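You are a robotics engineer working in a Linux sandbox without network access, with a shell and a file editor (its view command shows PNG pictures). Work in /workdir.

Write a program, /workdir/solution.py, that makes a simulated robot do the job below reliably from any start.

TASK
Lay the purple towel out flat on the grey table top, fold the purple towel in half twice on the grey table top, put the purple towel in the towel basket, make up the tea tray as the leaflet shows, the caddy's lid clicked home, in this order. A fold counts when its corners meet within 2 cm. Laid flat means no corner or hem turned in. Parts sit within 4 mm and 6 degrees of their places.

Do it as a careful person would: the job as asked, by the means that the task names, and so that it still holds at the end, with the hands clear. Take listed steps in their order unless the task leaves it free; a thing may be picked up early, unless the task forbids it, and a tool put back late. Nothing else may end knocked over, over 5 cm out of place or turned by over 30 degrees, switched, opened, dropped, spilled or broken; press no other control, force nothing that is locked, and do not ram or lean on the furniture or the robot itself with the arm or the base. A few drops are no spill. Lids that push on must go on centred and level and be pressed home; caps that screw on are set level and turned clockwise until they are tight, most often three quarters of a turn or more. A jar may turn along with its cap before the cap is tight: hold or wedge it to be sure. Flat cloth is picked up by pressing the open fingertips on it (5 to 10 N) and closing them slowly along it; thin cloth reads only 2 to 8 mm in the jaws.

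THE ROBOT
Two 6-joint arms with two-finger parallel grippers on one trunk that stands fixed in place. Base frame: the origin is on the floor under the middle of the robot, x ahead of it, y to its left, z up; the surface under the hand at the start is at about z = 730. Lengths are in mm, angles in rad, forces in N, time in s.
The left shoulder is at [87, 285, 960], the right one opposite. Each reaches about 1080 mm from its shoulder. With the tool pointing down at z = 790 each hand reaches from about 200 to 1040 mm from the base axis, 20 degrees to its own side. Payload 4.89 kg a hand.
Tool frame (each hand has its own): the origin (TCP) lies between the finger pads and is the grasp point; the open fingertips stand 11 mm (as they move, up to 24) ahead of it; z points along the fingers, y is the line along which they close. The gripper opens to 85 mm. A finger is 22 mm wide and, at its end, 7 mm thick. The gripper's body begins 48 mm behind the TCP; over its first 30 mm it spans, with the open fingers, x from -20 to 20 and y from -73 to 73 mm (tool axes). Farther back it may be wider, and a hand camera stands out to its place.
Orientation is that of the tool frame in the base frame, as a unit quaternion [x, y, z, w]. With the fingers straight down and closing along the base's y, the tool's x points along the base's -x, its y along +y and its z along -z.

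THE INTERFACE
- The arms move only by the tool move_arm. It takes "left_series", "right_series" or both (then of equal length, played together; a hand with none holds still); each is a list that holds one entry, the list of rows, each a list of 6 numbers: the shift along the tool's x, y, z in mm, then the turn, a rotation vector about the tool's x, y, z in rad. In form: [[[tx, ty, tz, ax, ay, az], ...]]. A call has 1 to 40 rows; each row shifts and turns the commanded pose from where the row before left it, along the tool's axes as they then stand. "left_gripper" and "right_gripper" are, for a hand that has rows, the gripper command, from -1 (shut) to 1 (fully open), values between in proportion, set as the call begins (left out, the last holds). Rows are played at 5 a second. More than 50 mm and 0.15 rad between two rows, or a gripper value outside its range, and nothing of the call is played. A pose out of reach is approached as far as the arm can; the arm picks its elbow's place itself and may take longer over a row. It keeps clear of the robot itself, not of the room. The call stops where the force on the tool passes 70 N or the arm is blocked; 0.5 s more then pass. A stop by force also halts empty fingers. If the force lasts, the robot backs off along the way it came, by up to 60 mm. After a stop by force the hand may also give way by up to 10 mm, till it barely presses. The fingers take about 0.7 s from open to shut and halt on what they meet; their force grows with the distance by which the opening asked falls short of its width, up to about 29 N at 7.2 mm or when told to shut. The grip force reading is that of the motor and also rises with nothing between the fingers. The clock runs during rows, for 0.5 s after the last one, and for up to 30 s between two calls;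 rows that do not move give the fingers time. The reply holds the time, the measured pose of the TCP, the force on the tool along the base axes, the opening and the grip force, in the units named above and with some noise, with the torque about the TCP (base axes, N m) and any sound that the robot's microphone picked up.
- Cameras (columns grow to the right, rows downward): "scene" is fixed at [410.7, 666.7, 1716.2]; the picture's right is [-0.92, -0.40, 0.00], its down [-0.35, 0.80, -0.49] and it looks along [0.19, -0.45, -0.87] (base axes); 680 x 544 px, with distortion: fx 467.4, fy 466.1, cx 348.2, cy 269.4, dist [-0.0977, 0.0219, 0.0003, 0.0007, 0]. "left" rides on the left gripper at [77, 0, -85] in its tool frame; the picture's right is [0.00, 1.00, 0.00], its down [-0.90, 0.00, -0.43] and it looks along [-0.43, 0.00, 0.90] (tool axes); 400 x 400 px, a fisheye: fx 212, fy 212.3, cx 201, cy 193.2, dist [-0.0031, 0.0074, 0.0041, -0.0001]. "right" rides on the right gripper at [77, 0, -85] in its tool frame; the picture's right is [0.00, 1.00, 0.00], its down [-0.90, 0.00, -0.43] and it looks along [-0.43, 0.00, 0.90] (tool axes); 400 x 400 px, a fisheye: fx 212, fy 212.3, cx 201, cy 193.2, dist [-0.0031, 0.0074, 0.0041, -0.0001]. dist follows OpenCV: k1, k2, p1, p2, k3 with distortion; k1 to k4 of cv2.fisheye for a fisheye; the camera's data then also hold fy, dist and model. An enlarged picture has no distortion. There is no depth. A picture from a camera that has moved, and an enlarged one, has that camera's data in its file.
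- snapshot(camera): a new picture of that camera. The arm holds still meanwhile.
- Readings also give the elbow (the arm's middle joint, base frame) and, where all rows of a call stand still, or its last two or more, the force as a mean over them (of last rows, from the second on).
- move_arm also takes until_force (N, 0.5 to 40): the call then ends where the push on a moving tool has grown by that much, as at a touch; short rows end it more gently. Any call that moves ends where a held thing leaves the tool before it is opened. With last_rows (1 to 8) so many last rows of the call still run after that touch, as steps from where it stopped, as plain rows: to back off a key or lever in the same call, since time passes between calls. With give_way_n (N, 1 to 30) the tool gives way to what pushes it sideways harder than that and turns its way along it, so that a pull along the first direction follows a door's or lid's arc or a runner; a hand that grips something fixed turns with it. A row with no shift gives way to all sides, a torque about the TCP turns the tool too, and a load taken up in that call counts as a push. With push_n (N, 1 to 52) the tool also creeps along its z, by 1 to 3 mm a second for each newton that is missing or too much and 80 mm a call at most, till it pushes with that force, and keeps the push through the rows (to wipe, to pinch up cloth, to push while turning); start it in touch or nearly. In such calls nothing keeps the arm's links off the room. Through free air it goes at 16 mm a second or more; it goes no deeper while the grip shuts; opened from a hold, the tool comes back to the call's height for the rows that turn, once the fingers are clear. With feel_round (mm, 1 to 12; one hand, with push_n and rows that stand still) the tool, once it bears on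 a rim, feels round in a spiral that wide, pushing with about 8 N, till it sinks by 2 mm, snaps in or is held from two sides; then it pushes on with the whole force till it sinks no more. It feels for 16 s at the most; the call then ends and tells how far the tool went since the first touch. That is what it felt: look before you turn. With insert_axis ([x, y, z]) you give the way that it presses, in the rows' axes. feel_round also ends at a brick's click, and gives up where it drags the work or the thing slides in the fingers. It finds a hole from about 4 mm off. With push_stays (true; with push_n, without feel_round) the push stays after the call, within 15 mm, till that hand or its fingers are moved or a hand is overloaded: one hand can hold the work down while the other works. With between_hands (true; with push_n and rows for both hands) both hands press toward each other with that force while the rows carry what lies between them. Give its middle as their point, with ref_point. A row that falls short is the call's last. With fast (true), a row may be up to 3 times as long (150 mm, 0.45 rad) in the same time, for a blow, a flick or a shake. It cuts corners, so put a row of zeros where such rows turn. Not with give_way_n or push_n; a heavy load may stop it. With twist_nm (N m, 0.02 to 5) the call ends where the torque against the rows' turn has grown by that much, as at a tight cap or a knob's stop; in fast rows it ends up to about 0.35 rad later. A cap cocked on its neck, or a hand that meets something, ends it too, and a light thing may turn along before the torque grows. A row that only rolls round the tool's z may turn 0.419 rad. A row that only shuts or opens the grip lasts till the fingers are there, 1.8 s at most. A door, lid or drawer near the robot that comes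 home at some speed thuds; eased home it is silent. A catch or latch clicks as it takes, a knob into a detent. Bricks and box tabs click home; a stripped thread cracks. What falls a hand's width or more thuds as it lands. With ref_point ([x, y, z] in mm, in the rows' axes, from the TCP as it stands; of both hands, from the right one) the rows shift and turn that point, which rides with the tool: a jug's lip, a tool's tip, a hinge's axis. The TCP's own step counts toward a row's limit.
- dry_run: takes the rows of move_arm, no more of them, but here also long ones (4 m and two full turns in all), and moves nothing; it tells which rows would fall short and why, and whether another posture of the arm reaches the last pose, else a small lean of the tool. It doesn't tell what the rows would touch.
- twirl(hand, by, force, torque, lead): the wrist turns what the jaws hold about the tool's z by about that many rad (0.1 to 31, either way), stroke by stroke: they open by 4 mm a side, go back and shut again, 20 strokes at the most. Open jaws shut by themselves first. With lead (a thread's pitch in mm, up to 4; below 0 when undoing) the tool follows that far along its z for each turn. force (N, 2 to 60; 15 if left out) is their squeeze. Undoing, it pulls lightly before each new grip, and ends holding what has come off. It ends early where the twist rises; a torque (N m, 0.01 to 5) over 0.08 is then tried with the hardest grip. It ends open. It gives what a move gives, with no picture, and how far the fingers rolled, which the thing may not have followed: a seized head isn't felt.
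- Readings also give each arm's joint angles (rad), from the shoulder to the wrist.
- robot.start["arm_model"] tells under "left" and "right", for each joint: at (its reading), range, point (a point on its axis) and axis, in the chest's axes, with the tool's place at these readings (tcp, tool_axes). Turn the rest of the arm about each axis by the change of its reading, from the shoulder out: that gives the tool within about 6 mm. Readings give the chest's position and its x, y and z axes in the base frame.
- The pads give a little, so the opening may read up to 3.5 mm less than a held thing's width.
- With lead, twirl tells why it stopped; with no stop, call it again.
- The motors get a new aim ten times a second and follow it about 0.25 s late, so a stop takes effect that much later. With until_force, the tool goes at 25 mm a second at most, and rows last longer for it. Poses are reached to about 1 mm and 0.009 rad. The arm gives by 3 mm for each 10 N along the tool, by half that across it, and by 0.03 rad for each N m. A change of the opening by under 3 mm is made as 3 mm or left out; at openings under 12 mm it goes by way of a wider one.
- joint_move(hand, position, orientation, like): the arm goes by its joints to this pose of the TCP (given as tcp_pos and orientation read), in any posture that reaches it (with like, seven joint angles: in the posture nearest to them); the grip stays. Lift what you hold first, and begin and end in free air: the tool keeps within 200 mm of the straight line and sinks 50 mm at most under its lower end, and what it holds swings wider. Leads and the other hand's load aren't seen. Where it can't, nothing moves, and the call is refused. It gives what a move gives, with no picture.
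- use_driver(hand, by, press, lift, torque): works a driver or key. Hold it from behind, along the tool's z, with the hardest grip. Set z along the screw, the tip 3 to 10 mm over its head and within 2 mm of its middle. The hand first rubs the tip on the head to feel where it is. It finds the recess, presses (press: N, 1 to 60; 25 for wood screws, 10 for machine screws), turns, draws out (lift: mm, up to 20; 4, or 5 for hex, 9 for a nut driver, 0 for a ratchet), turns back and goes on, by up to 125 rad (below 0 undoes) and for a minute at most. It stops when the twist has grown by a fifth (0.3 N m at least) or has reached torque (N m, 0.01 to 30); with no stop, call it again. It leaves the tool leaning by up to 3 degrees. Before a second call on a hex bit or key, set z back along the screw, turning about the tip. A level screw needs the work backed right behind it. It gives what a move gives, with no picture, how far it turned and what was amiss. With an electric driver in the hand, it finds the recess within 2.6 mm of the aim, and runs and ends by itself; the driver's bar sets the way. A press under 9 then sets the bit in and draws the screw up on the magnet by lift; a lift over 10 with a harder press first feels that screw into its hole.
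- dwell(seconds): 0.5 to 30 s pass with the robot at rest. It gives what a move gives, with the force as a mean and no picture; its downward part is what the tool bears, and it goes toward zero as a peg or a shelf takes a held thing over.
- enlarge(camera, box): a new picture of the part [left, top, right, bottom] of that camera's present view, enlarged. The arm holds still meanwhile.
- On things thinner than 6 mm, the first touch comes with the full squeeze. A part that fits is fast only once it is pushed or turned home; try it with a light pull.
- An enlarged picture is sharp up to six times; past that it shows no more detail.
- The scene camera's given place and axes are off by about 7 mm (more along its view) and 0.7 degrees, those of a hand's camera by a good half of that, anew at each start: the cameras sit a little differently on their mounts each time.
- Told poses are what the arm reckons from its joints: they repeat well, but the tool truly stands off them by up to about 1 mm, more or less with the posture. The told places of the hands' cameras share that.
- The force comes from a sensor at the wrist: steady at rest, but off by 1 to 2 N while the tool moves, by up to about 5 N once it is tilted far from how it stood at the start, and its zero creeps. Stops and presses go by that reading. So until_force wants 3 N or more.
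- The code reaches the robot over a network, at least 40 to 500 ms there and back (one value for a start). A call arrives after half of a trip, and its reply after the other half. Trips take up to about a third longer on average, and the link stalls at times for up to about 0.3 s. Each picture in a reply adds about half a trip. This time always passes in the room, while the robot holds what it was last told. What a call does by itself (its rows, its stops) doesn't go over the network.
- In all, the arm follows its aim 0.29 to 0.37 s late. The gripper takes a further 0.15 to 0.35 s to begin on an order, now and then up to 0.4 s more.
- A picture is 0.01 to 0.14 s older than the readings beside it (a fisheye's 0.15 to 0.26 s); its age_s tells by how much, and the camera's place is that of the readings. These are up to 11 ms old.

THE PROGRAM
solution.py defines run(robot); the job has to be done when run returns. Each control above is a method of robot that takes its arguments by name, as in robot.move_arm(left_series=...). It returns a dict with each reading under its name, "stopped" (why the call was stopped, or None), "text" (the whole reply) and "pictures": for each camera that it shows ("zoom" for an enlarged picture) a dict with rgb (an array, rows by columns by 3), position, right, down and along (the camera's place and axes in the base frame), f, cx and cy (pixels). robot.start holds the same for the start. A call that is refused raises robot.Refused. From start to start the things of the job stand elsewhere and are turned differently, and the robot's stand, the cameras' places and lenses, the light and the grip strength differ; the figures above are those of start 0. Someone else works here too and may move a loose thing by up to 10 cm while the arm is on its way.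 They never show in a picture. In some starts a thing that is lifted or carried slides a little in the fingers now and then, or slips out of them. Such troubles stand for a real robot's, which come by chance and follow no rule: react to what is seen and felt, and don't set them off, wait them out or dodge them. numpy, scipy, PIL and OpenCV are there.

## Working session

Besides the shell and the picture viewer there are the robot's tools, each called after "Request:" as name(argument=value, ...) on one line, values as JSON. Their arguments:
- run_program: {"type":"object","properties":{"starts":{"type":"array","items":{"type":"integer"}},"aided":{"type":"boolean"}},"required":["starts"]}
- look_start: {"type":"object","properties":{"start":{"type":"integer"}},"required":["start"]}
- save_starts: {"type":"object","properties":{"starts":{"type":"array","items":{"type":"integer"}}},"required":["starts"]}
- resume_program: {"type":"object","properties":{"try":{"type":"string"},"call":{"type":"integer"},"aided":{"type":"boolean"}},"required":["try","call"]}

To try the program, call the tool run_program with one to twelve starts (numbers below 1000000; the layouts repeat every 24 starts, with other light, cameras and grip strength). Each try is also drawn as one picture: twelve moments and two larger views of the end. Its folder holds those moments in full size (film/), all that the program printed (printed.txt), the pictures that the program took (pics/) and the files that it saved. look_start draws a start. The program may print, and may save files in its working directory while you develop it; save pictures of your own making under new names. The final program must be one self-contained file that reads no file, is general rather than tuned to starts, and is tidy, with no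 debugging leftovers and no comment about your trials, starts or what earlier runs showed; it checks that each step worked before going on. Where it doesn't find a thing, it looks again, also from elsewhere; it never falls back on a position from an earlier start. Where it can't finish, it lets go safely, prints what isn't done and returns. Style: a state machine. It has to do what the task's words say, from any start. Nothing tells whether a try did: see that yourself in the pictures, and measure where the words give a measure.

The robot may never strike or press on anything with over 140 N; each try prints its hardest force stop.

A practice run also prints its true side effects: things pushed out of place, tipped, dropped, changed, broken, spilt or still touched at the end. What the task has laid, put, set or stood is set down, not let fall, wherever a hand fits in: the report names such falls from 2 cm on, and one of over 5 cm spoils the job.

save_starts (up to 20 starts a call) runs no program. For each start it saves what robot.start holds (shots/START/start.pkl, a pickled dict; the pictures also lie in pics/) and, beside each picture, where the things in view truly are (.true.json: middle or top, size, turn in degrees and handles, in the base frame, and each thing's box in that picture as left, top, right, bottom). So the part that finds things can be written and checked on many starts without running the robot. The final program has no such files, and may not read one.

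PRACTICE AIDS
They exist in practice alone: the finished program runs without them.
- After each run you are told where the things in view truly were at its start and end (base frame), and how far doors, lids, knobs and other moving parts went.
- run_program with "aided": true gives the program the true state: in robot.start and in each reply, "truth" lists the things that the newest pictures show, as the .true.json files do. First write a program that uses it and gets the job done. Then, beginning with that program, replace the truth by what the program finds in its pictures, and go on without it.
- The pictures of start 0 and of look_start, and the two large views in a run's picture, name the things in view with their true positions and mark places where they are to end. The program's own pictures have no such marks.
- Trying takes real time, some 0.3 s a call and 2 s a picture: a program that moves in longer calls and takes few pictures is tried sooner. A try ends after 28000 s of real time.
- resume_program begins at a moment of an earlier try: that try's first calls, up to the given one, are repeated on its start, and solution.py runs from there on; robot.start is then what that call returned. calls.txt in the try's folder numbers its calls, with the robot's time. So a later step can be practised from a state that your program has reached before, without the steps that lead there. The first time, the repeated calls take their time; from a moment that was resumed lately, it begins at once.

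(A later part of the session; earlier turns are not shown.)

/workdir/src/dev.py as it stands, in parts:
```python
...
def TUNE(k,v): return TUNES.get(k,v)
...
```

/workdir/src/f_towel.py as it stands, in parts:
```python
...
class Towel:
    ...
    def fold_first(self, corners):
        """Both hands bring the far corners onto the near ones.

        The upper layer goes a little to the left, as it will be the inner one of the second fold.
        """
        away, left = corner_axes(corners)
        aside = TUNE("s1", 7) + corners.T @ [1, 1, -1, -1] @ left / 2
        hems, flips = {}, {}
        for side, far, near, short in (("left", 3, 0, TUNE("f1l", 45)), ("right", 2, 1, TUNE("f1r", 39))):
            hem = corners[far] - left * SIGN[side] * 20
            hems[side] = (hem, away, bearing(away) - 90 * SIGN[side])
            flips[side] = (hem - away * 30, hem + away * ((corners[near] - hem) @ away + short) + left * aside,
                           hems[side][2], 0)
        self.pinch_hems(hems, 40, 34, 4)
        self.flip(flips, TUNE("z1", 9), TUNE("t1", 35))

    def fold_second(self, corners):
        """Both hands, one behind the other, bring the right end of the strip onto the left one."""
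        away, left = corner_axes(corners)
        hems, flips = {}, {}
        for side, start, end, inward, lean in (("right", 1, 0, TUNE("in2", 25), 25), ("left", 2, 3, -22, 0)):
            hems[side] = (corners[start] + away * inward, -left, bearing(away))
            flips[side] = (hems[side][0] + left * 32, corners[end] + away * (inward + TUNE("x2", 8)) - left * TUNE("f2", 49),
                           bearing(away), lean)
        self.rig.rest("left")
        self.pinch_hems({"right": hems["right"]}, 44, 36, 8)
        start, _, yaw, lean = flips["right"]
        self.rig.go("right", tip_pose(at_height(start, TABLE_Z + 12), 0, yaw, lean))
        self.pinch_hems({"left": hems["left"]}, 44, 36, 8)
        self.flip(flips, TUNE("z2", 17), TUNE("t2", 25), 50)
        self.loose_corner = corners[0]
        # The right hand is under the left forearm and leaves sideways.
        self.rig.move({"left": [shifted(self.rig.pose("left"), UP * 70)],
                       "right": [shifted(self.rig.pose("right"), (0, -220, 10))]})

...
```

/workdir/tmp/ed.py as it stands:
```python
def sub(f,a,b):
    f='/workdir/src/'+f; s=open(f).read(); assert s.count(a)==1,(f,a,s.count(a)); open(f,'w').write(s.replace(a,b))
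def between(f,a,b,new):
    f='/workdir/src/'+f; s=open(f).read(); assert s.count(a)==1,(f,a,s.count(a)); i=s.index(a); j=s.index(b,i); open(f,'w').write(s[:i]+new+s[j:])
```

```bash
cd /workdir/tmp && python3 - <<'E'
from ed import *
sub('f_towel.py','TUNE("f1r", 39)','TUNE("f1r", 44)')
sub('f_towel.py','TUNE("z2", 17), TUNE("t2", 25)','TUNE("z2", 18), TUNE("t2", 30)')
sub('f_towel.py','TUNE("f2", 49)','TUNE("f2", 51)')
E
cd ..; cat src/a3_things.py src/a4_world.py
```

```text
# -------------------------------------------------------------------- things
# Each thing is described in its own frame: the origin is the middle of its foot.

TRAY_HALF = np.array([120.0, 90.0])
TRAY_FLOOR = 8.0
BASKET_HALF = np.array([105.0, 105.0])
TEAPOT_SEAT, CADDY_SEAT, SWEET_SEAT = (-45, 22), (66, 42), (-62, -60)
CUP_SEATS = ((15, -50), (80, -35))
TOWEL_SIDE = 316.0
LEAFLET_WIDTH = 420.0
HANDLE_SIDES = np.array([line((9 * side, -56, 44), (11.5 * side, -77, 53), 10) for side in (-1, 1)])
RIM_FROM_SWEET = rectangle(TRAY_HALF, 20 - TRAY_FLOOR, -np.array(SWEET_SEAT), spacing=3)
BASKET_RIM = joined(rectangle(BASKET_HALF, 28, corner=20), rectangle(BASKET_HALF - 4, 28, corner=20))

SHAPES = {
    "teapot": Shape(joined(circle(27.8, 60), circle(31, 60, count=24)),
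                    [("clay", ring(31, 39, 52), 0.55), ("dark", ring(0, 22, 60), 0.5)]),
    "strainer": Shape(joined(circle(23.6, 38), circle(31.2, 38)),
                      [("dark", ring(12, 22, 38), 0.15), ("steel", ring(0, 30, 38), 0.85),
                       ("no dark", ring(25.5, 29.5, 38), 0.6), ("no green", ring(0, 22, 38), 0.7)]),
    "teapot lid": Shape(circle(29, 8),
                        [("clay", ring(0, 25, 10), 0.8), ("no clay", ring(34, 40, 8), 0.7)]),
    "caddy": Shape(joined(circle(22.2, 64.5), circle(24.8, 64.5, count=24)),
                   [("dark", ring(0, 18, 64), 0.8), ("no warm", ring(0, 18, 64), 0.6),
                    ("warm", circle(27.5, 50, count=24)[0], 0.12)]),
    "inner lid": Shape(joined(circle(25, 8), circle(6.3, 17.5, count=24)),
                       [("yellow", ring(0, 4, 16, 8), 0.6), ("steel", ring(12, 22, 8), 0.7)]),
    "outer lid": Shape(circle(28.7, 31),
                       [("warm", ring(0, 25, 31), 0.6), ("copper", ring(0, 26, 31), 0.2),
                        ("no clay", ring(0, 25, 31), 0.6), ("no warm", ring(40, 46, 20), 0.5)]),
    "cup": Shape(joined(circle(24.8, 56), circle(27.5, 56, count=24)),
                 [("green", ring(17, 26, 56), 0.6), ("no warm", circle(27.5, 50, count=24)[0], 0.92)]),
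    "sweet": Shape(rectangle((40, 10), 17, spacing=4),
                   [("yellow", line((-36, 0, 17), (-28, 0, 17), 3), 0.6),
                    ("yellow", line((28, 0, 17), (36, 0, 17), 3), 0.6),
                    ("no yellow", line((-16, 0, 17), (16, 0, 17)), 0.7),
                    ("no yellow", rectangle((54, 25), 10, spacing=20)[0], 0.7)],
                   period=180, turn_step=8),
    "tray": Shape(joined(rectangle(TRAY_HALF, 20, spacing=12),
                         dark_ring(29.2, 33.6, 10, TEAPOT_SEAT), dark_ring(29.8, 34.2, 10, CADDY_SEAT),
                         *[dark_ring(19.2, 23.5, 10, seat) for seat in CUP_SEATS]),
                  [("red", rectangle(TRAY_HALF - 8, 14, spacing=120, corner=25)[0], 0.55),
                   ("red", rectangle(TRAY_HALF - 6, 16, spacing=30)[0], 0.55),
                   ("no red", rectangle(TRAY_HALF + 12, 16, spacing=30)[0], 0.85)],
                  change=BRIGHTER, least_score=0.2, spacing=8, period=360, turn_step=4, depth_span=0),
    "tray rim": Shape(rectangle(TRAY_HALF, 20, spacing=5),
                      [("red", rectangle(TRAY_HALF - 6, 16, spacing=30)[0], 0.55)], change=LESS_RED, depth_span=0),
    "basket": Shape(BASKET_RIM,
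                    [("warm", rectangle(BASKET_HALF - 12, 20, spacing=120, corner=15)[0], 0.85),
                     ("yellow", ring(0, 90, 4), 0.5),
                     ("no warm", rectangle(BASKET_HALF + 14, 20, spacing=30)[0], 0.7)],
                    least_score=0.15, spacing=8, period=90, turn_step=4.5),
    "full basket": Shape(BASKET_RIM,
                         [("purple", ring(0, 60, 20, 8), 0.3),
                          ("warm", rectangle(BASKET_HALF - 6, 24, spacing=30)[0], 0.4),
                          ("no warm", rectangle(BASKET_HALF + 14, 20, spacing=30)[0], 0.7)],
                         least_score=0.12, spacing=8, period=90, turn_step=4.5),
    "large ring": Shape(dark_ring(29.5, 33.9, 3, (0, 0)), [], change=BRIGHTER),
    "small ring": Shape(dark_ring(19.2, 23.5, 3, (0, 0)), [], change=BRIGHTER),
    "tray corner": Shape(RIM_FROM_SWEET[:, np.linalg.norm(RIM_FROM_SWEET[0], axis=1) < 80], [],
                         change=LESS_RED, depth_span=0),
}


@dataclass
class Build:
    """A part's bulk as upright discs (x, y, radius, height), and how the fingers hold it."""

    discs: list
    tip_z: float
    width: float

    def fills(self, opening):
        return abs(opening - self.width) < min(5.0, 0.6 * self.width)


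BUILDS = {
    "teapot": Build([(0, 0, 45, 52), (0, 0, 32, 60), (-54, 0, 11, 62),
                     (0, -54, 11, 54), (0, -66, 12, 60), (0, -77, 13, 66)], 46, 5.7),
    "strainer": Build([(0, 0, 32, 38)], 34, 62),
    "teapot lid": Build([(0, 0, 29, 14), (0, 0, 9, 29)], 19, 15.6),
    "caddy": Build([(0, 0, 29, 64)], 30, 58),
    "inner lid": Build([(0, 0, 25, 8), (0, 0, 7, 18)], 9, 12.9),
    "outer lid": Build([(0, 0, 29, 31)], 15, 56.7),
    "cup": Build([(0, 0, 28, 56)], 36, 55),
    "sweet": Build([(x, 0, 12.5, 17) for x in (-30, -15, 0, 15, 30)], 9, 20),
    "lying cup": Build([(0, 0, 36, 54)], 26, 54),
    "lying caddy": Build([(0, 0, 42, 58)], 29, 58),
}
# Parts that can fall over, as their colour and rings (x, radius) along the level axis from foot to mouth.
# Their builds give the height of that axis.
LYING = {"lying cup": ("green", ((-28, 18), (-12, 24.5), (28, 27.5))),
         "lying caddy": ("warm", ((-32, 29), (10, 29), (32, 24.8)))}


@dataclass(frozen=True)
class Step:
    """A step of the leaflet: what goes where on the tray, how high, and into what.

    A part that touches higher above its place than the slack is not in; the rim is that much above it.
    The play in its socket is used to bring it nearer to its place on the tray.
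    """

    kind: str
    seat: tuple
    z: float
    socket: str
    socket_z: float = TRAY_FLOOR
    slack: float = 2.8
    rim: float = 6.5
    play: float = 0.0


LEAFLET = [
    Step("teapot", TEAPOT_SEAT, TRAY_FLOOR, "large ring"),
    Step("strainer", TEAPOT_SEAT, 32, "teapot", slack=7, rim=32, play=0.6),
    Step("teapot lid", TEAPOT_SEAT, 63, "strainer", 32, play=1.5),
    Step("caddy", CADDY_SEAT, TRAY_FLOOR, "large ring"),
    Step("inner lid", CADDY_SEAT, 66, "caddy"),
    Step("outer lid", CADDY_SEAT, 58, "inner lid", 66, slack=7, rim=16.5),
    Step("cup", CUP_SEATS[0], TRAY_FLOOR, "small ring"),
    Step("cup", CUP_SEATS[1], TRAY_FLOOR, "small ring"),
    Step("sweet", SWEET_SEAT, TRAY_FLOOR, "tray corner", play=3.0),
]


def upright(kind):
    return kind.replace("lying ", "")


def teapot_yaw(view, place):
    """The turn at which the handle's two sides lie on edges with clay between them, or None."""
    yaws = np.arange(0, 360, 0.5)
    sides = np.array([turned(HANDLE_SIDES, yaw) for yaw in yaws]) + place[:3]
    normals = at_height(heading(yaws), 0.0)[:, None, None]
    edges = np.sqrt(view.edge_strength(sides, normals, 1.2).mean(-1).prod(-1))
    scores = edges * view.share("clay", sides.mean(1))
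    return yaws[scores.argmax()] if scores.max() > 0.35 else None


def sweet_yaw(view, place):
    """The turn at which the label's first and densest character lies toward -x."""
    patch = at_height(np.stack(np.meshgrid(np.linspace(-20, -12, 17), ticks(7, 0.5)), -1), 17)
    inks = []
    for yaw in (place[3], place[3] + 180):
        light = view.sample(view.tones.mean(-1), turned(patch, yaw) + place[:3])
        ink = light.max(0) - light
        inks.append(ink.mean() / np.sqrt(ink.max() + 1e-6))
    return place[3] + 180 * int(np.argmax(inks))


def patch_outlines(mask, points):
    """The outlines of the patches in a mask that was sampled at a grid of points."""
    mask = cv2.morphologyEx(mask.astype(np.uint8), cv2.MORPH_CLOSE, np.ones((5, 5), np.uint8))
    contours, _ = cv2.findContours(mask, cv2.RETR_EXTERNAL, cv2.CHAIN_APPROX_NONE)
    return [points[contour[:, 0, 1], contour[:, 0, 0], :2] for contour in contours]


def lying_places(view, kind, centre, radius):
    """Where patches of colour have the silhouette of a part on its side: a list of (place, score)."""
    (colour, rings), z = LYING[kind], BUILDS[kind].tip_z
    surface = np.array([(x, r * cos, z + r * sin) for x, r in rings for cos, sin in heading(np.arange(0, 360, 15))])
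    directions = heading(np.arange(0, 360, 10)).T

    def misfit(unknowns, extent):
        rays = local_point(np.insert(unknowns, 2, centre[2]), surface) - view.position
        drawn = view.position + rays * (centre[2] + z - view.position[2]) / rays[:, 2:]
        excess = (drawn[:, :2] @ directions).max(0) - extent
        return excess - np.clip(excess.mean(), -1.5, 1.5)

    found, points = [], level_grid(centre, radius + 50, 1.2, centre[2] + z)
    for patch in patch_outlines(view.sample(view.mask(colour), points) > 0.5, points):
        if 1500 < area(patch) < 6000 and distance(patch.mean(0), centre) < radius:
            fits = [least_squares(misfit, [*patch.mean(0), yaw], args=[(patch @ directions).max(0)])
                    for yaw in range(0, 360, 45)]
            best = min(fits, key=lambda fit: fit.cost)
            found.append((np.insert(best.x, 2, centre[2]), 1 - best.fun.std() / 2.5))
    return sorted((each for each in found if each[1] > 0.25), key=lambda each: -each[1])


def spot(view, kind, centre, radius, count=1):
    """Where things of a kind are round a point: a list of (place, score)."""
    if kind in LYING:
        return lying_places(view, kind, centre, radius)[:count]
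    found = []
    for place, score in view.find(SHAPES[kind], centre, radius, count):
        yaw = {"teapot": teapot_yaw, "sweet": sweet_yaw}.get(kind, lambda *_: place[3])(view, place)
        if yaw is not None:
            found.append((np.array([*place[:3], wrap(yaw)]), score))
    return found


def confirm(view, kind, place, span=8.0, turn_span=0.0):
    """The exact place of a thing that is expected close to a place, or None."""
    if kind in LYING:
        return next((found for found, _ in lying_places(view, kind, place, span + 10)), None)
    shape = SHAPES[kind]
    place, score = view.fit(shape, place, span, turn_span)[:2]
    for colour, points, least in shape.patches[:1]:
        if view.share(colour, local_point(place, points)) < 0.7 * least:
            return None
    return place if score > shape.least_score else None


def towel_outline(view, centre, z, tray):
    """The outline of the largest purple patch and whether all of it is in view."""
    points = level_grid(centre, 330, 1.5, z)
    purple = (view.sample(view.mask("purple"), points) > 0.5) & (box_gap(points, tray, tray[3], TRAY_HALF) > 0)
    outline = max(patch_outlines(purple, points), key=area, default=None)
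    if outline is None or area(outline) < 60 ** 2:
        return None, False
    return outline, bool(view.shows(at_height(outline, z), 4).all())


def area(outline):
    return cv2.contourArea(outline.astype(np.float32))


def depth_inside(outline, points):
    """How far points lie inside an outline; negative outside."""
    contour = outline.astype(np.float32)
    return np.array([cv2.pointPolygonTest(contour, (float(x), float(y)), True) for x, y in points])


# --------------------------------------------------------------------- world

@dataclass(eq=False)
class Part:
    kind: str
    place: np.ndarray
    step: Step = None

    def discs(self):
        discs = np.array(BUILDS[self.kind].discs, float)
        discs[:, :2] = turned(discs[:, :2], self.place[3]) + self.place[:2]
        discs[:, 3] += self.place[2]
        return discs


def wall_discs(place, half, height):
    points = local_point(place, rectangle(half - 1.5, height, spacing=6, corner=0)[0])
    return np.insert(points, 2, 3.5, axis=1)


class World:
    """Where everything was last seen."""

    def __init__(self):
        self.front = self.left = self.right = None
        self.leaflet = self.tray = self.basket = self.towel = None
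        self.parts = []
        self.misses = []

    def missed_yaws(self, kind, place):
        """The yaws at which the fingers have failed to take such a part from this place."""
        return [yaw for missed, where, yaw in self.misses if missed == kind and distance(where, place) < 20]

    def loose_parts(self):
        return [part for part in self.parts if part.step is None]

    def seated(self, step):
        return next((part for part in self.parts if part.step is step), None)

    def top_parts(self):
        """The seated parts that nothing covers."""
        return list({step.seat: self.seated(step) for step in LEAFLET if self.seated(step)}.values())

    def set_tray(self, place):
        """Note the tray's place; what is seated on it goes along."""
        self.tray = place
        for part in self.parts:
            if part.step is not None:
                part.place = self.seat(part.step)

    def seat(self, step):
        return np.array([*local_point(self.tray, (*step.seat, step.z)), self.tray[3]])

    def towel_discs(self):
        low, high = self.towel.min(0), self.towel.max(0)
        grid = np.mgrid[low[0]:high[0]:20, low[1]:high[1]:20].reshape(2, -1).T
        return np.array([(*point, 14, TABLE_Z + min(30 + depth, 58))
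                         for point, depth in zip(grid, depth_inside(self.towel, grid)) if depth > 4]).reshape(-1, 4)

    def discs(self, without=None, towel_give=0):
        """Everything on the table as upright discs (x, y, radius, top), but for a part or the "towel"."""
        discs = [wall_discs(self.tray, TRAY_HALF, 20), wall_discs(self.basket, BASKET_HALF, 28)]
        discs += [part.discs() for part in self.parts if part is not without]
        if self.towel is not None and without != "towel":
            discs.append(self.towel_discs() - [0, 0, towel_give, towel_give / 2])
        return np.concatenate(discs)

    def clearance(self, discs, pose, width):
        """The gripper's least gap to the discs, the table and the leaflet; height counts triple."""
        points = pose[:3] + gripper_points(width) @ tool_axes(pose).T
        discs = discs[np.linalg.norm(discs[:, :2] - pose[:2], axis=1) < 260]
        beside = np.linalg.norm(points[:, None, :2] - discs[:, :2], axis=-1) - discs[:, 2]
        gap = np.maximum(beside, 3 * (points[:, None, 2] - discs[:, 3])).min(initial=99)
        return min(gap, 3 * (points[:, 2].min() - TABLE_Z), self.leaflet_gap(points).min(),
                   points[:, 1].min() - self.right + 30)

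    def leaflet_gap(self, points):
        """How far points are before or beside the leaflet, which leans back."""
        x, y, z = turned(points - self.leaflet[:3], -self.leaflet[3]).T
        return np.maximum(0.45 * z - x - 4, np.abs(y) - LEAFLET_WIDTH / 2 - 12)

    def room(self, discs, spots):
        """How much bare table there is round each spot."""
        gaps = (np.linalg.norm(spots[:, None, :2] - discs[:, :2], axis=-1) - discs[:, 2]).min(1)
        return np.min([gaps, box_gap(spots, self.tray, self.tray[3], TRAY_HALF),
                       box_gap(spots, self.basket, self.basket[3], BASKET_HALF), self.border_gap(spots)], 0)

    def border_gap(self, points):
        """How far points are from the leaflet's foot and, generously, from the table's edges."""
        x, y = points[:, 0], points[:, 1]
        edges = np.min([x - self.front, self.left - y, y - self.right], 0)
        return np.minimum(edges + 18, self.leaflet_gap(at_height(points, TABLE_Z)))
```

```bash
cd /workdir; cat src/c_survey.py src/d_plan.py
```

```text
# -------------------------------------------------------------------- survey

class Surveyor:
    """Finds the table and the things on it with the hands' cameras."""

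    ROUND_KINDS = ("cup", "caddy", "outer lid", "teapot lid", "strainer", "inner lid")

    def __init__(self, rig, world):
        self.rig, self.world = rig, world
        self.calibrated = set()
        self.reseated = Counter()

    def find_table(self):
        """Find the table's front and left edges; the rest follows from its size."""
        self.rig.greys["left"] = View(self.rig.look("left", np.array([760, 320]), 190, 420).picture).grey
        for target in ((540, 660), (540, 520), (540, 800), (640, 660), (440, 660)):
            view = self.rig.look("left", np.array(target), 230, 430)
            across = ticks(230, 1.0)
            front = self._edge(view, [line((x, target[1] - 200, TABLE_Z), (x, target[1] - 90, TABLE_Z), 20)
                                      for x in target[0] + across], np.array([1, 0, 0]))
            if front is None:
                continue
            left = self._edge(view, [line((front[0] + 20, y, TABLE_Z), (front[0] + 150, y, TABLE_Z), 20)
                                     for y in target[1] + across], np.array([0, -1, 0]))
            if left is not None:
                self.world.front, self.world.left = front[0] + TABLE_MARGIN, left[1] - TABLE_MARGIN
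                self.world.right = left[1] - TABLE_LENGTH + TABLE_MARGIN
                self.rig.arms["right"].right_limit = self.world.right + 30
                return
        raise Trouble("the table's corner was not found")

    @staticmethod
    def _edge(view, lines, inward):
        lines = np.array(lines)
        bare = [view.share("plain", lines + inward * depth) * view.share("no dark", lines + inward * depth)
                for depth in (4, 9, -4, -9)]
        scores = view.edge_strength(lines, inward, 1.5).mean(-1) * (np.mean(bare[:2], 0) - np.mean(bare[2:], 0))
        return lines[scores.argmax(), 0] if scores.max() > 0.15 else None

    def sweep(self, nudge):
        """Pictures of the whole table, as (hand, picture, target)."""
        world, shots = self.world, []
        for column, y in enumerate(np.linspace(world.left - 140, world.right + 140, 5)):
            side = "left" if y > 0 else "right"
            for depth in (130, 400)[::1 if column % 2 == 0 else -1]:
                target = np.array([world.front + depth, y, TABLE_Z])
                view = self.rig.look(side, target, 215, 420 - abs(nudge), (0, nudge))
                shots.append((side, view.picture, target))
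        return shots

    def learn_grey(self, side, shots):
        """Learn how the bare table looks to a camera."""
        world = self.world
        table = at_height(np.mgrid[world.front:world.front + 480:8, world.right:world.left:8].T, TABLE_Z)
        views = [View(picture) for hand, picture, _ in shots if hand == side]
        self.rig.greys[side] = commonest_grey(np.concatenate([view.sample(view.tones, table)[view.shows(table)]
                                                              for view in views]))

    def find_leaflet(self, shots):
        """The middle and turn of the standing leaflet's foot: a long, bright edge at the back."""
        world, found = self.world, []
        views = [self.rig.view(side, picture) for side, picture, _ in shots]
        grid = at_height(np.stack(np.meshgrid(ticks(110, 2), ticks(600, 6), indexing="ij"), -1), TABLE_Z)
        for yaw in ticks(10, 1):
            points = turned(grid, yaw) + [world.front + 510, (world.left + world.right) / 2, 0]
            edges = sum(view.edge_strength(points, turned((1, 0, 0), yaw), 3, BRIGHTER) for view in views)
            edges = edges / np.maximum(sum(view.shows(points) for view in views), 1)
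            scores = cv2.blur(edges, (int(LEAFLET_WIDTH / 6), 1), borderType=cv2.BORDER_CONSTANT)
            found.append((scores.max(), *points.reshape(-1, 3)[scores.argmax()], yaw))
        score, *place = max(found)
        NOTE("leaflet", score, np.array(place))
        return np.array(place) if score > 0.2 else None

    def candidates(self, shots, kinds, z=TABLE_Z):
        """Every likely sighting on the table as (score, kind, place), best first."""
        world, found = self.world, []
        for side, picture, target in shots:
            view = self.rig.view(side, picture)
            for kind in kinds:
                for place, score in spot(view, kind, at_height(target, z), 250, 2):
                    if 0 < place[0] - world.front < 570 and world.right < place[1] < world.left:
                        found.append((score, kind, place))
        return sorted(found, key=lambda sighting: -sighting[0])

    def calibrate(self, side, sightings):
        """Learn how a camera sits on its hand by seeing one part from several sides."""
        arm = self.rig.arms[side]
        stations = [(0, 0, 0, 875), (90, 40, -60, 875), (150, 20, 50, 875), (-90, 0, 0, 875), (-60, 30, 0, 1040)]

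        def poses(place):
            found = []
            for yaw, x, y, z in stations:
                choices = (np.array([*(place[:2] + turned((x + dx, y + dy), yaw)), z, yaw, 0, 0])
                           for dx, dy in ((0, 0), (0, 70), (0, -70), (70, 0), (70, 70), (70, -70)))
                found += [pose for pose in choices if arm.reaches(pose)][:1]
            return found

        ranked = sorted((sighting for sighting in sightings if sighting[0] > 0.45),
                        key=lambda sighting: -len(poses(sighting[2])))
        for _, kind, place in ranked[:3]:
            seen = []
            for pose in poses(place):
                self.rig.make_way(side, pose)
                self.rig.travel({side: pose}, wait=3)
                middle = place[:3] + UP * SHAPES[kind].outline[0, :, 2].mean()
                view = View(self.rig.picture(side, middle, 60).picture)
                fitted, score, depth = view.fit(SHAPES[kind], place, 20, depth_span=12)
                if score > 0.25:
                    point = at_height(fitted, middle[2])
                    seen.append((view, point + unit(point - view.position) * depth))
            if len(seen) >= 3:
                mount, misfit = self._solve_mount(seen, middle[2])
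                if misfit < 3:
                    self.rig.mounts[side] = mount
                    self.calibrated.add(side)
                    return
        raise Trouble(f"the {side} camera could not be calibrated")

    @staticmethod
    def _solve_mount(seen, z):
        def misfits(unknowns):
            mount, point = unknowns[:6], at_height(unknowns[6:], z)
            parts = [mount[:3] / 4.0, mount[3:] / 0.45]
            for view, sighted in seen:
                measured = (sighted - view.position) @ view.axes
                expected = ((point - view.position) @ view.axes - mount[:3]) @ rotation(np.radians(mount[3:]))
                far = np.linalg.norm(expected)
                parts += [(unit(measured) * far - expected) / 0.4, [(np.linalg.norm(measured) / far - 1) / 0.012]]
            return np.concatenate(parts)

        result = least_squares(misfits, [0] * 6 + list(seen[0][1][:2]), loss="soft_l1")
        return result.x[:6], np.abs(result.fun[6:]).max()

    def survey(self):
        """Find the tray, the basket, the towel and all loose parts. Gives the kinds not found."""
        world, shots = self.world, []
        if world.front is None:
            self.find_table()
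        for nudge, least_score in ((0, 0.36), (90, 0.26)):
            shots += self.sweep(nudge)
            for side in set(SIDES) - self.calibrated:
                self.learn_grey(side, shots)
            for side in set(SIDES) - self.calibrated:
                self.calibrate(side, self.candidates(shots, self.ROUND_KINDS))
            missing = self._read(shots, least_score)
            if not missing:
                break
        if {"leaflet", "tray", "basket"} & set(missing):
            raise Trouble("not found: " + ", ".join(missing))
        return missing

    def _read(self, shots, least_score):
        world = self.world
        world.leaflet = self.find_leaflet(shots)
        if world.leaflet is None:
            return ["leaflet"]
        trays = self.candidates(shots, ["tray"])
        baskets = self.candidates(shots, ["basket"]) or self.candidates(shots, ["full basket"])
        NOTE("trays", [round(t[0], 2) for t in trays], "baskets", [round(t[0], 2) for t in baskets])
        if not (trays and baskets):
            return ["basket" if trays else "tray"]
        tray = trays[0][2]
        if world.top_parts():
            # With its rings covered, the tray looks the same either way round.
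            tray[3] = world.tray[3] + wrap(tray[3] - world.tray[3], 180)
        world.set_tray(tray)
        world.basket = baskets[0][2]
        outlines = [towel_outline(self.rig.view(side, picture), target, TABLE_Z + 8, world.tray)[0]
                    for side, picture, target in shots]
        world.towel = max((outline for outline in outlines if outline is not None), key=area, default=None)
        world.parts = [part for part in world.parts if part.step is not None]
        wanted = [step.kind for step in LEAFLET if not world.seated(step)]
        for lying, on_tray in product((False, True), repeat=2):
            kinds = [kind for kind in LYING if upright(kind) in wanted] if lying else set(wanted)
            for score, kind, place in self.candidates(shots, kinds, TABLE_Z + TRAY_FLOOR * on_tray):
                if (upright(kind) in wanted and score > least_score + 0.14 * (on_tray or lying)
                        and (box_gap(place, world.tray, world.tray[3], TRAY_HALF) < 0) == on_tray
                        and all(distance(place, part.place) > 36 for part in world.parts)):
                    world.parts.append(Part(kind, place))
                    wanted.remove(upright(kind))
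        return wanted + ["towel"] * (world.towel is None)

    def measure(self, kind, place):
        """The exact place of the tray or the basket, from a close look."""
        view = self.rig.look(self.rig.nearer(place), place, 170, 310)
        found = confirm(view, kind, place, 12, 3)
        if found is None:
            raise Trouble(f"the {kind} is not where it was")
        return found

    def measure_tray(self):
        self.world.set_tray(self.measure("tray rim", self.world.tray))

    def check_seat(self, part):
        """See that a part which nothing covers sits in its place; if not, it counts as loose again."""
        rig, world, seat = self.rig, self.world, part.place
        view = rig.picture(rig.nearer(world.tray), seat[:3] + UP * 25, 115 if part.kind == "teapot" else 70)
        found = confirm(view, part.kind, seat, 8, 8 * (part.kind == "sweet"))
        KEEP_PART(view, part, seat, found)
        if found is None:
            world.parts.remove(part)
            raise Trouble(f"the {part.kind} is not in its place")
        if part.kind == "teapot":
            found[3] = teapot_yaw(view, found) or found[3]
        askew = abs(wrap(found[3] - seat[3]))
        NOTE("check", part.kind, found[:2] - seat[:2], askew)
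        # What is still off after being set anew is most likely an error of measure.
        if distance(found, seat) > 3.9 + self.reseated[part.step] or askew > 5 + self.reseated[part.step] / 2:
            self.reseated[part.step] += 1
            part.place, part.step = found, None
            raise Replan(f"the {part.kind} sits too far off its place")


# ------------------------------------------------------------------ planning

LIFT = 115.0
PEEK = 55.0
UNROUND = ("teapot", "sweet", *LYING)


@dataclass
class Grasp:
    """A way to hold a part: the tool's pose with the part at the origin."""

    pose: np.ndarray
    steady: bool
    cost: float = 0.0
    opening: float = FULL_OPEN

    def at(self, place):
        return carried(self.pose, np.zeros(4), place)

    def stood_up(self, kind):
        """This hold on a lying part, once the part has been turned onto its foot."""
        turn = rotation([0, -np.pi / 2, 0])
        foot = np.array([LYING[kind][1][0][0], 0, BUILDS[kind].tip_z])
        return replace(self, pose=pose_from(turn @ (self.pose[:3] - foot), turn @ tool_axes(self.pose)))


@dataclass
class Move:
    part: Part
    side: str
    grasp: Grasp
    target: np.ndarray


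def grasps(kind):
    """All ways to hold a kind of part. Only steady ones serve to seat it or to stand it up."""
    build, found = BUILDS[kind], []
    if kind == "teapot":
        # It is wider than the jaws: they pinch its sloping shoulder, best opposite to the handle.
        for direction, flip in product((-135, *range(-50, 150, 15)), (1, -1)):
            tip = at_height(heading(direction) * 34, build.tip_z)
            found.append(Grasp(tip_pose(tip, build.width, direction - 90 * flip, 0, 28 * flip), True,
                               15 * abs(heading(direction + 5)[0])))
        return found
    if kind in LYING:
        for yaw, askew, lean, roll in product((0, 180), (0, 20, -20), range(-45, 46, 15), (0, 25, -25)):
            steady = not (askew or roll) and lean == (45 if yaw else -45)
            pose = tip_pose((8 * steady, 0, build.tip_z), build.width, yaw + askew, lean, roll)
            found.append(Grasp(backed_off(pose, -9), steady, abs(lean) + abs(roll) + 2 * abs(askew)))
        return found
    yaws = (0, 180, 20, -20, 160, 200, 35, -35, 145, 215) if kind == "sweet" else range(0, 360, 15)
    for yaw, lean in product(yaws, (0, 15, -15, 25, -25, 35, -35, 45, -45)):
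        # The low corner of a leaning fingertip takes the place of its middle.
        sine = np.sin(np.radians(lean))
        tip = at_height(heading(yaw) * 6 * np.sign(lean), build.tip_z + 11 * abs(sine))
        askew = abs(wrap(yaw, 180)) if kind == "sweet" else 0
        for offset in ((-22, 0) if kind == "sweet" and not askew else (0,)):
            steady = not lean and (kind != "sweet" or offset < 0)
            found.append(Grasp(tip_pose(tip + [offset, 0, 0], build.width, yaw, lean), steady,
                               abs(lean) + 1.5 * askew + 5 * (offset < 0)))
    return found


def peeking(pose, length):
    """The pose moved on until the camera, rather than the held part, is over the same spot."""
    return shifted(pose, at_height(heading(pose[3]) * length, 0.0))


def first(candidates):
    return next(filter(None, candidates), None)


def anywhere(points):
    """The distance of points from a region that is empty."""
    return np.full(len(points), np.inf)


def openings(kind):
    """How wide the jaws open to take a part and to let go of it."""
    width = BUILDS[kind].width
    taking, leaving = {"teapot": (20, 14), "sweet": (36, 7)}.get(kind, (22, 11))
    return min(width + taking, FULL_OPEN), width + leaving


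class Planner:
    """Chooses the hand, the grasp and the spot for moving a part."""

    def __init__(self, rig, world):
        self.rig, self.world = rig, world

    def _cost(self, side, pose, width, discs, picking):
        """What a pose costs, or None if it is out of reach or too tight."""
        arm = self.rig.arms[side]
        above = [shifted(pose, UP * LIFT)] + [backed_off(pose, LIFT)] * picking
        if not all(arm.reaches(each) for each in (pose, *above)):
            return None
        approach = (0, 25, 60) if picking and pose[4:].any() else (0,)
        gap = min(self.world.clearance(discs, backed_off(pose, back), width) for back in approach)
        return None if gap < 3 + 2 * picking else 0.08 * abs(arm.posture(pose)[2]) - 1.5 * min(gap, 18)

    def picks(self, part, place, discs, steady_only):
        """The ways to take a part from a place as (cost, hand, grasp), cheapest first.

        A part that was missed there may lie askew: wider jaws take it from another side, and only to set it down.
        """
        found, missed = [], self.world.missed_yaws(part.kind, place)
        widths = openings(part.kind)
        if missed and part.kind != "teapot":
            if steady_only:
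                return []
            widths = (min(widths[0] + 20, FULL_OPEN), *widths)
        for side, grasp in product(SIDES, grasps(part.kind)):
            pose = grasp.at(place)
            repeats = sum(abs(wrap(pose[3] - yaw, 180)) < 35 for yaw in missed)
            for narrower, width in enumerate(widths if grasp.steady or not steady_only else ()):
                cost = self._cost(side, pose, width, discs, True)
                if cost is not None:
                    found.append((cost + grasp.cost + 15 * narrower + 40 * repeats, side, replace(grasp, opening=width)))
                    break
        return sorted(found, key=lambda pick: pick[0])

    def _best_move(self, part, picks, target, discs, peek=0.0):
        """The cheapest pick that can put the part on a target and reach beyond it; round parts may turn."""
        round_part = part.kind not in UNROUND
        moves, tried = [], set()
        for pick_cost, side, grasp in picks:
            if round_part and (side, grasp.pose[4]) in tried:
                continue
            tried.add((side, grasp.pose[4]))
            for yaw in np.arange(0, 360, 10) if round_part else [target[3]]:
                place = np.array([*target[:3], yaw])
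                pose = grasp.at(place)
                cost = self._cost(side, pose, openings(part.kind)[1], discs, False)
                if cost is not None and self.rig.arms[side].reaches(peeking(shifted(pose, UP * LIFT), peek)):
                    turn = abs(wrap(yaw - part.place[3]))
                    moves.append((pick_cost + cost + 0.02 * turn, Move(part, side, grasp, place)))
            if moves and (round_part or len(moves) > 3):
                break
        return min(moves, key=lambda move: move[0], default=(0, None))[1]

    def to_seat(self, part, seat, start=None):
        """The move that seats a part or, if it lies on its side, stands it up on the spot."""
        discs, start = self.world.discs(without=part), part.place if start is None else start
        picks = self.picks(part, start, discs, True)
        if part.kind not in LYING:
            return self._best_move(part, picks, seat, discs, PEEK)
        for _, side, grasp in picks:
            if self._cost(side, grasp.stood_up(part.kind).at(start), openings(part.kind)[1], discs, False) is not None:
                return Move(part, side, grasp, start)
        return None

    def to_spot(self, part, keep_out=anywhere, seat=None):
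        """A move to bare table, outside a region; if a seat is given, to where it is one move away."""
        world = self.world
        discs = world.discs(without=part)
        picks = first(self.picks(part, part.place, world.discs(part, give), False) for give in (0, 15, 35)) or []
        grid = np.mgrid[world.front:world.front + 500:20, world.right:world.left:20]
        spots = grid.reshape(2, -1).T
        radius = 2 + max(np.hypot(x, y) + reach for x, y, reach, _ in BUILDS[part.kind].discs)
        room = world.room(discs, spots) - radius
        usable = (room > (12 if part.kind == "teapot" else 30)) & (keep_out(spots) > radius)
        tray_arm = self.rig.arms[self.rig.nearer(world.tray)]
        stretch = np.linalg.norm(spots - tray_arm.base[:2], axis=1)
        passed = np.rint((np.linspace(part.place[:2], spots, 12) - spots[0]) / 20).astype(int)
        blocked = (room[np.ravel_multi_index(passed.T, grid.shape[1:], mode="clip")] < 0).mean(1)
        costs = (np.linalg.norm(spots - part.place[:2], axis=1) * (0.3 + blocked) - 2 * np.minimum(room, 48)
                 + 250 * (stretch > 880) + np.maximum(stretch - 780, 0))
        turns = sorted(range(-180, 180, 20), key=abs) if part.kind in UNROUND else [0]
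        reach = {side: self.rig.arms[side].base[:2] for _, side, _ in picks}
        tried = []
        for spot_ in spots[usable][np.argsort(costs[usable])]:
            if (all(distance(spot_, base) > 1050 for base in reach.values())
                    or any(distance(spot_, other) < 35 for other in tried)):
                continue
            tried.append(spot_)
            for turn in turns:
                target = np.array([*spot_, TABLE_Z, part.place[3] + turn])
                move = self._best_move(part, picks[:40], target, discs)
                if move and (seat is None or self.to_seat(part, seat, move.target)):
                    return move
            if len(tried) > 80:
                break
        return None

    def away_from(self, part, keep_out=anywhere):
        """A move that takes one of a part's nearest neighbours away from it."""
        def gap(points):
            return np.minimum(keep_out(points), np.linalg.norm(points - part.place[:2], axis=1) - 150)

        others = [other for other in self.world.loose_parts() if 0 < distance(other.place, part.place) < 150]
        return first(self.to_spot(other, gap) for other in sorted(others, key=lambda other: distance(other.place, part.place)))
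```

```bash
cd /workdir; cat src/e_parts.py
```

```text
# --------------------------------------------------------------------- parts

class Mover:
    """Takes parts from one place to another."""

    # Parts are carried low, but with room to slide down in the fingers.
    HEADROOM = 25.0

    def __init__(self, rig, world):
        self.rig, self.world = rig, world
        self.holding = None
        self.held_width = 0.0

    def locate(self, move, askew):
        """Take a part's exact place from a picture made on the way to it, unless it lies too askew for that."""
        rig, part, side = self.rig, move.part, move.side
        hover = backed_off(move.grasp.at(part.place), LIFT)
        rig.make_way(side, hover)
        rig.travel({side: hover}, grip=move.grasp.opening, wait=3)
        view = rig.picture(side, part.place[:3] + UP * 25, 110 if part.kind == "teapot" else 70)
        sightings = spot(view, part.kind, part.place, 16)
        found = sightings[0][0] if sightings else confirm(view, part.kind, part.place)
        if found is None:
            KEEP_FAIL(view, part.kind, part.place)
            if askew:
                return
            raise Trouble(f"the {part.kind} is not where it was")
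        if part.kind not in UNROUND:
            found[3] = part.place[3]
        turn, part.place = abs(wrap(found[3] - part.place[3])), found
        if turn > 12:
            self.world.misses.pop()
            raise Replan(f"the {part.kind} is turned otherwise than was thought")

    def pick(self, move):
        rig, part, side = self.rig, move.part, move.side
        build, askew = BUILDS[part.kind], bool(self.world.missed_yaws(part.kind, part.place))
        self.world.misses.append((part.kind, part.place, move.grasp.at(part.place)[3]))
        for _ in range(2):
            self.locate(move, askew)
            pose = move.grasp.at(part.place)
            rig.go(side, backed_off(pose, 55), wait=2)
            still = confirm(rig.picture(side, part.place[:3] + UP * 25, 70), part.kind, part.place, 6)
            if askew or still is not None and distance(still, part.place) < 3:
                break
            NOTE("SECOND LOOK", part.kind, None if still is None else still[:2] - part.place[:2])
        if rig.go(side, pose, until_force=6) and np.linalg.norm(rig.pose(side)[:3] - pose[:3]) > (20 if askew else 3):
            rig.go(side, backed_off(rig.pose(side), 50))
            raise Trouble(f"the fingers met something on the way to the {part.kind}")
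        # The fingers centre the part between them; in the other directions it stays as they meet it.
        miss, closing = rig.pose(side)[:3] - pose[:3], tool_axes(pose)[:, 1]
        pose = shifted(pose, miss - closing * (miss @ closing))
        rig.grip([side], 0, wait=5)
        width = rig.width(side)
        if not (build.fills(width) or part.kind == "sweet" and 20 < width < 32 or askew and width > 3):
            raise Trouble(f"the {part.kind} is not properly between the fingers")
        self.world.misses.pop()
        move.grasp = replace(move.grasp, pose=carried(pose, part.place, np.zeros(4)))
        self.holding, self.held_width = move, width if askew else build.width
        rig.go(side, shifted(pose, UP * 20), speed=60)
        if part.kind == "sweet" and distance(part.place, self.world.seat(LEAFLET[-1])) < 15:
            rig.go(side, self.beside_handle(shifted(pose, UP * 20)), speed=60)
        self.check_hold()

    def check_hold(self):
        move, width = self.holding, self.rig.width(self.holding.side)
        as_taken = BUILDS[move.part.kind].fills(width) or abs(width - self.held_width) < 2
        if not as_taken or self.rig.squeeze(move.side) < 8:
            raise Slip(f"the {move.part.kind} has slid in the fingers")

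    def beside_handle(self, pose):
        """The teapot's handle overhangs the sweet's place; this pose is next to that and clear of it."""
        return shifted(pose, turned((0, -20, 0), self.world.tray[3]))

    def passing_height(self, move, pose, discs):
        """The least height of the tool at which hand and part clear what is under a pose."""
        place = carried(np.zeros(6), move.grasp.pose, pose)[:4]
        part = Part(move.part.kind, place).discs()
        part[:, 3] = place[2]
        hull = pose[:3] + gripper_points(BUILDS[move.part.kind].width) @ tool_axes(pose).T
        own = np.concatenate([part, np.insert(hull, 2, 0, axis=1)])
        apart = np.linalg.norm(own[:, None, :2] - discs[:, :2], axis=-1) - own[:, None, 2] - discs[:, 2]
        rises = (discs[:, 3] + self.HEADROOM - own[:, None, 3])[apart < 20]
        return pose[2] + rises.max(initial=TABLE_Z + self.HEADROOM - place[2])

    def way(self, move, goal):
        """A way for the held part to a pose, round what is on the table or closely over it."""
        world, arm = self.world, self.rig.arms[move.side]
        start, goal = self.rig.pose(move.side), arm.unwound(goal)
        discs, length = world.discs(without=move.part), distance(start, goal)
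        aside = np.array([*turned(unit(goal[:2] - start[:2]), 90), 0, 0, 0, 0])
        ways = []
        for bulge in ticks(min(length / 2, 240), 60):
            shares = np.linspace(0, 1, int((length + abs(bulge) + abs(goal[3] - start[3])) / 25) + 2)
            poses = start + np.outer(shares, goal - start) + np.outer(np.sin(np.pi * shares) * bulge, aside)
            heights = np.array([self.passing_height(move, pose, discs) for pose in poses])
            heights[-1] = max(heights[-1], goal[2])
            along = np.cumsum(np.linalg.norm(np.diff(poses[:, :2], axis=0, prepend=poses[:1, :2]), axis=1))
            poses[:, 2] = (heights - np.maximum(np.abs(along[:, None] - along) - 12, 0)).max(1)
            inside = poses[1:-1, :3]
            if abs(bulge) < 1 or (all(map(arm.reaches, poses[1:-1])) and (world.border_gap(inside) > 90).all()):
                ways.append((np.maximum(poses[:, 2] - move.grasp.pose[2] - TABLE_Z - 20, 0).sum(), list(poses)))
        return min(ways, key=lambda way: way[0])[1]

    def above(self, move, place):
        """The pose in which the part hangs over a place."""
        pose = move.grasp.at(place)
        clear = self.passing_height(move, pose, self.world.discs(without=move.part))
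        return with_height(pose, max(clear, pose[2] + 45, move.grasp.pose[2] + TABLE_Z + 60))

    def carry(self, move):
        """Bring the part to its target. True if it is held aside, so that the camera sees past it."""
        pose = self.above(move, move.target)
        peek = next((each for each in (peeking(pose, PEEK), peeking(pose, PEEK / 2))
                     if not pose[4] and self.rig.arms[move.side].reaches(each)), pose)
        way = self.way(move, peek)
        NOTE("way", [int(p[2] - move.grasp.pose[2] - TABLE_Z) for p in way])
        self.rig.make_way(move.side, *way)
        self.rig.go(move.side, *way, speed=150, wait=3)
        self.check_hold()
        return peek is not pose

    def touch_down(self, side, pose, start=22.0):
        """Lower a part from above a pose until it touches. Gives how far above the pose that was."""
        rig = self.rig
        rig.go(side, shifted(pose, UP * start), speed=120)
        heights = [*np.arange(start - 4, 8, -4), *np.arange(7.5, -12, -1.5)]
        if not rig.go(side, *[shifted(pose, UP * height) for height in heights], until_force=4):
            raise Trouble("the part found nothing to stand on")
        return rig.pose(side)[2] - pose[2]

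    def tip_in(self, side, pose, foot):
        """Put the far edge of the teapot's foot into its ring first, so that the ring guides it."""
        rig, far = self.rig, at_height(unit(foot[:2] - pose[:2]), 0.0)
        edge = foot + far * 28
        turn = rotation(np.cross(UP, far) * np.radians(7))
        tipped = pose_from(edge + turn @ (pose[:3] - edge), turn @ tool_axes(pose))
        early = self.touch_down(side, shifted(tipped, -far * 3), 24)
        lift = UP * (early + 0.8)
        rig.go(side, shifted(tipped, far + lift), shifted(pose, far + lift), speed=10)
        NOTE("tipped", early, rig.force(side))
        if not rig.go(side, shifted(pose, far * 0.3 + lift), shifted(pose, far * 0.3 - UP * 8), speed=7, until_force=4):
            raise Trouble("the part found nothing to stand on")
        return rig.pose(side)[2] - pose[2]

    def lower_into(self, move, step, place, start):
        """Lower the held part into its socket. On the rim, try aside, first where the rim pushes it."""
        rig, side = self.rig, move.side
        pose, unloaded = move.grasp.at(place), rig.force(side)
        if step.kind == "teapot":
            early = self.tip_in(side, pose, place[:3])
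        else:
            early = self.touch_down(side, pose, start)
        NOTE("seated", step.kind, early)
        if early < step.slack or early > step.rim + 2.5:
            return early < step.slack

        def sinks():
            rig.grip([side], 0, wait=6, push_n=5)
            NOTE("pecked", turned(rig.pose(side)[:3] - pose[:3], -pose[3]), turned(rig.force(side) - unloaded, -pose[3]))
            return rig.pose(side)[2] - pose[2] < step.slack

        if sinks():
            return True
        pushed = bearing(rig.force(side) - unloaded)
        for angle in pushed + np.array([0, 60, -60, 180, 120, -120]):
            over = with_height(pose, pose[2] + step.rim + 1.5)
            rig.go(side, with_height(rig.pose(side), over[2]), shifted(over, at_height(heading(angle) * 2.2, 0.0)), speed=30)
            if sinks():
                return True
        return False

    def release(self, move, place):
        rig, side = self.rig, move.side
        rig.grip([side], max(openings(move.part.kind)[1], rig.width(side) + 6), wait=4)
        self.holding = None
        move.part.place = np.array(place)
        pose = rig.pose(side)
        clear = backed_off(pose, 30) if move.part.kind == "teapot" else shifted(pose, UP * 30)
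        rig.go(side, clear, speed=80)
        rig.go(side, with_height(clear, rig.SAFE_Z))

    def park(self, move):
        """Set a part on a bare spot of the table."""
        self.pick(move)
        if self.carry(move):
            view = self.rig.picture(move.side, move.target[:3], 80)
            if view.share("plain", move.target[:3] + ring(0, 34, 0, 60)) < 0.6:
                raise Trouble("the spot for a part is no longer free")
        self.set_down(move, move.target)

    def set_down(self, move, place):
        pose, height = move.grasp.at(place), self.rig.pose(move.side)[2]
        self.rig.go(move.side, with_height(pose, height))
        NOTE("set down", move.part.kind, self.touch_down(move.side, pose, min(60, height - pose[2])))
        self.release(move, place)

    def stand_up(self, move):
        """Lift a part that lies on its side, turn it upright and set it down on the same spot."""
        part = move.part
        self.pick(move)
        lying, move.grasp = move.grasp, move.grasp.stood_up(part.kind)
        part.kind = upright(part.kind)
        self.rig.go(move.side, *[shifted(grasp.at(part.place), UP * 32) for grasp in (lying, move.grasp)], wait=3)
        self.check_hold()
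        self.set_down(move, part.place)

    def put_back(self):
        """Set a part that is still held back where it came from; it may hang lower than it did."""
        rig, move = self.rig, self.holding
        if move:
            rig.grip([move.side], 0, wait=4)
        if move and rig.width(move.side) > 1.5:
            if distance(rig.pose(move.side), move.grasp.at(move.part.place)) > 5:
                way = self.way(move, self.above(move, move.part.place))
                rig.go(move.side, *[shifted(pose, UP * 20) for pose in way], speed=120)
            self.set_down(move, move.part.place)
        self.holding = None

    def seat(self, move, step):
        """Set a part into its place on the tray."""
        rig, side = self.rig, move.side
        self.pick(move)
        self.carry(move)
        socket = np.array([*move.target[:2], TABLE_Z + step.socket_z, self.world.tray[3]])
        view = rig.picture(side, socket[:3] + UP * SHAPES[step.socket].outline[0, :, 2].mean(),
                           100 if step.kind == "sweet" else 65)
        socket = confirm(view, step.socket, socket, 5)
        if socket is None:
            raise Trouble(f"the place for the {step.kind} is not where it was")
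        NOTE("socket", step.socket, socket[:2] - move.target[:2])
        nearer = unit(move.target[:2] - socket[:2]) * min(step.play, distance(move.target, socket))
        place = np.array([*(socket[:2] + nearer), *move.target[2:]])
        pose, snaps = move.grasp.at(place), rig.snaps
        way_in = [with_height(pose, rig.pose(side)[2])]
        if step.kind == "sweet":
            beside = self.beside_handle(shifted(pose, UP * 17))
            way_in = [with_height(beside, rig.pose(side)[2]), beside, shifted(pose, UP * 17)]
        rig.go(side, way_in[0], wait=3)
        if way_in[1:] and rig.go(side, *way_in[1:], until_force=4):
            raise Trouble("the sweet met something on its way under the handle")
        if not self.lower_into(move, step, place, {"strainer": 42, "sweet": 17}.get(step.kind, 24)):
            rig.go(side, *way_in[::-1], speed=60)
            self.put_back()
            raise Replan(f"the {step.kind} does not go into its place")
        if step.kind == "outer lid":
            self.press_home(side, snaps)
            NOTE("pressed", rig.pose(side)[2] - pose[2], rig.snaps - snaps)
        self.release(move, place)

    def press_home(self, side, snaps):
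        """Press the held lid down until the microphone has heard more than so many snaps."""
        for options in ({"push_n": 25}, {"push_n": 32, "feel_round": 3}):
            self.rig.grip([side], 0, wait=6, **options)
            if self.rig.snaps > snaps:
                return
        raise Trouble("the caddy's lid did not click")

    def slide_tray(self, shift):
        """Pull the empty tray sideways by its wall."""
        rig, world = self.rig, self.world
        side = rig.nearer(world.tray)
        quarter = max(range(4), key=lambda each: heading(world.tray[3] + 90 * each)[1] * shift)
        outward = world.tray[3] + 90 * quarter
        wall = at_height(world.tray[:2] + heading(outward) * (TRAY_HALF[quarter % 2] - 2), TABLE_Z + 13.5)
        pose = tip_pose(wall, 4, wrap(outward - 90, 180))
        rig.make_way(side, pose)
        rig.travel({side: shifted(pose, UP * 40)}, grip=22)
        if rig.go(side, pose, until_force=6):
            raise Trouble("the fingers met something on the way to the tray's wall")
        rig.grip([side], 0, wait=5)
        if not 1 < rig.width(side) < 9:
            raise Trouble("the tray's wall is not between the fingers")
        rig.go(side, shifted(pose, (0, shift, 1)), speed=50)
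        rig.grip([side], 22)
        rig.go(side, shifted(rig.pose(side), UP * 40))
        world.set_tray(world.tray + [0, shift, 0, 0])
```

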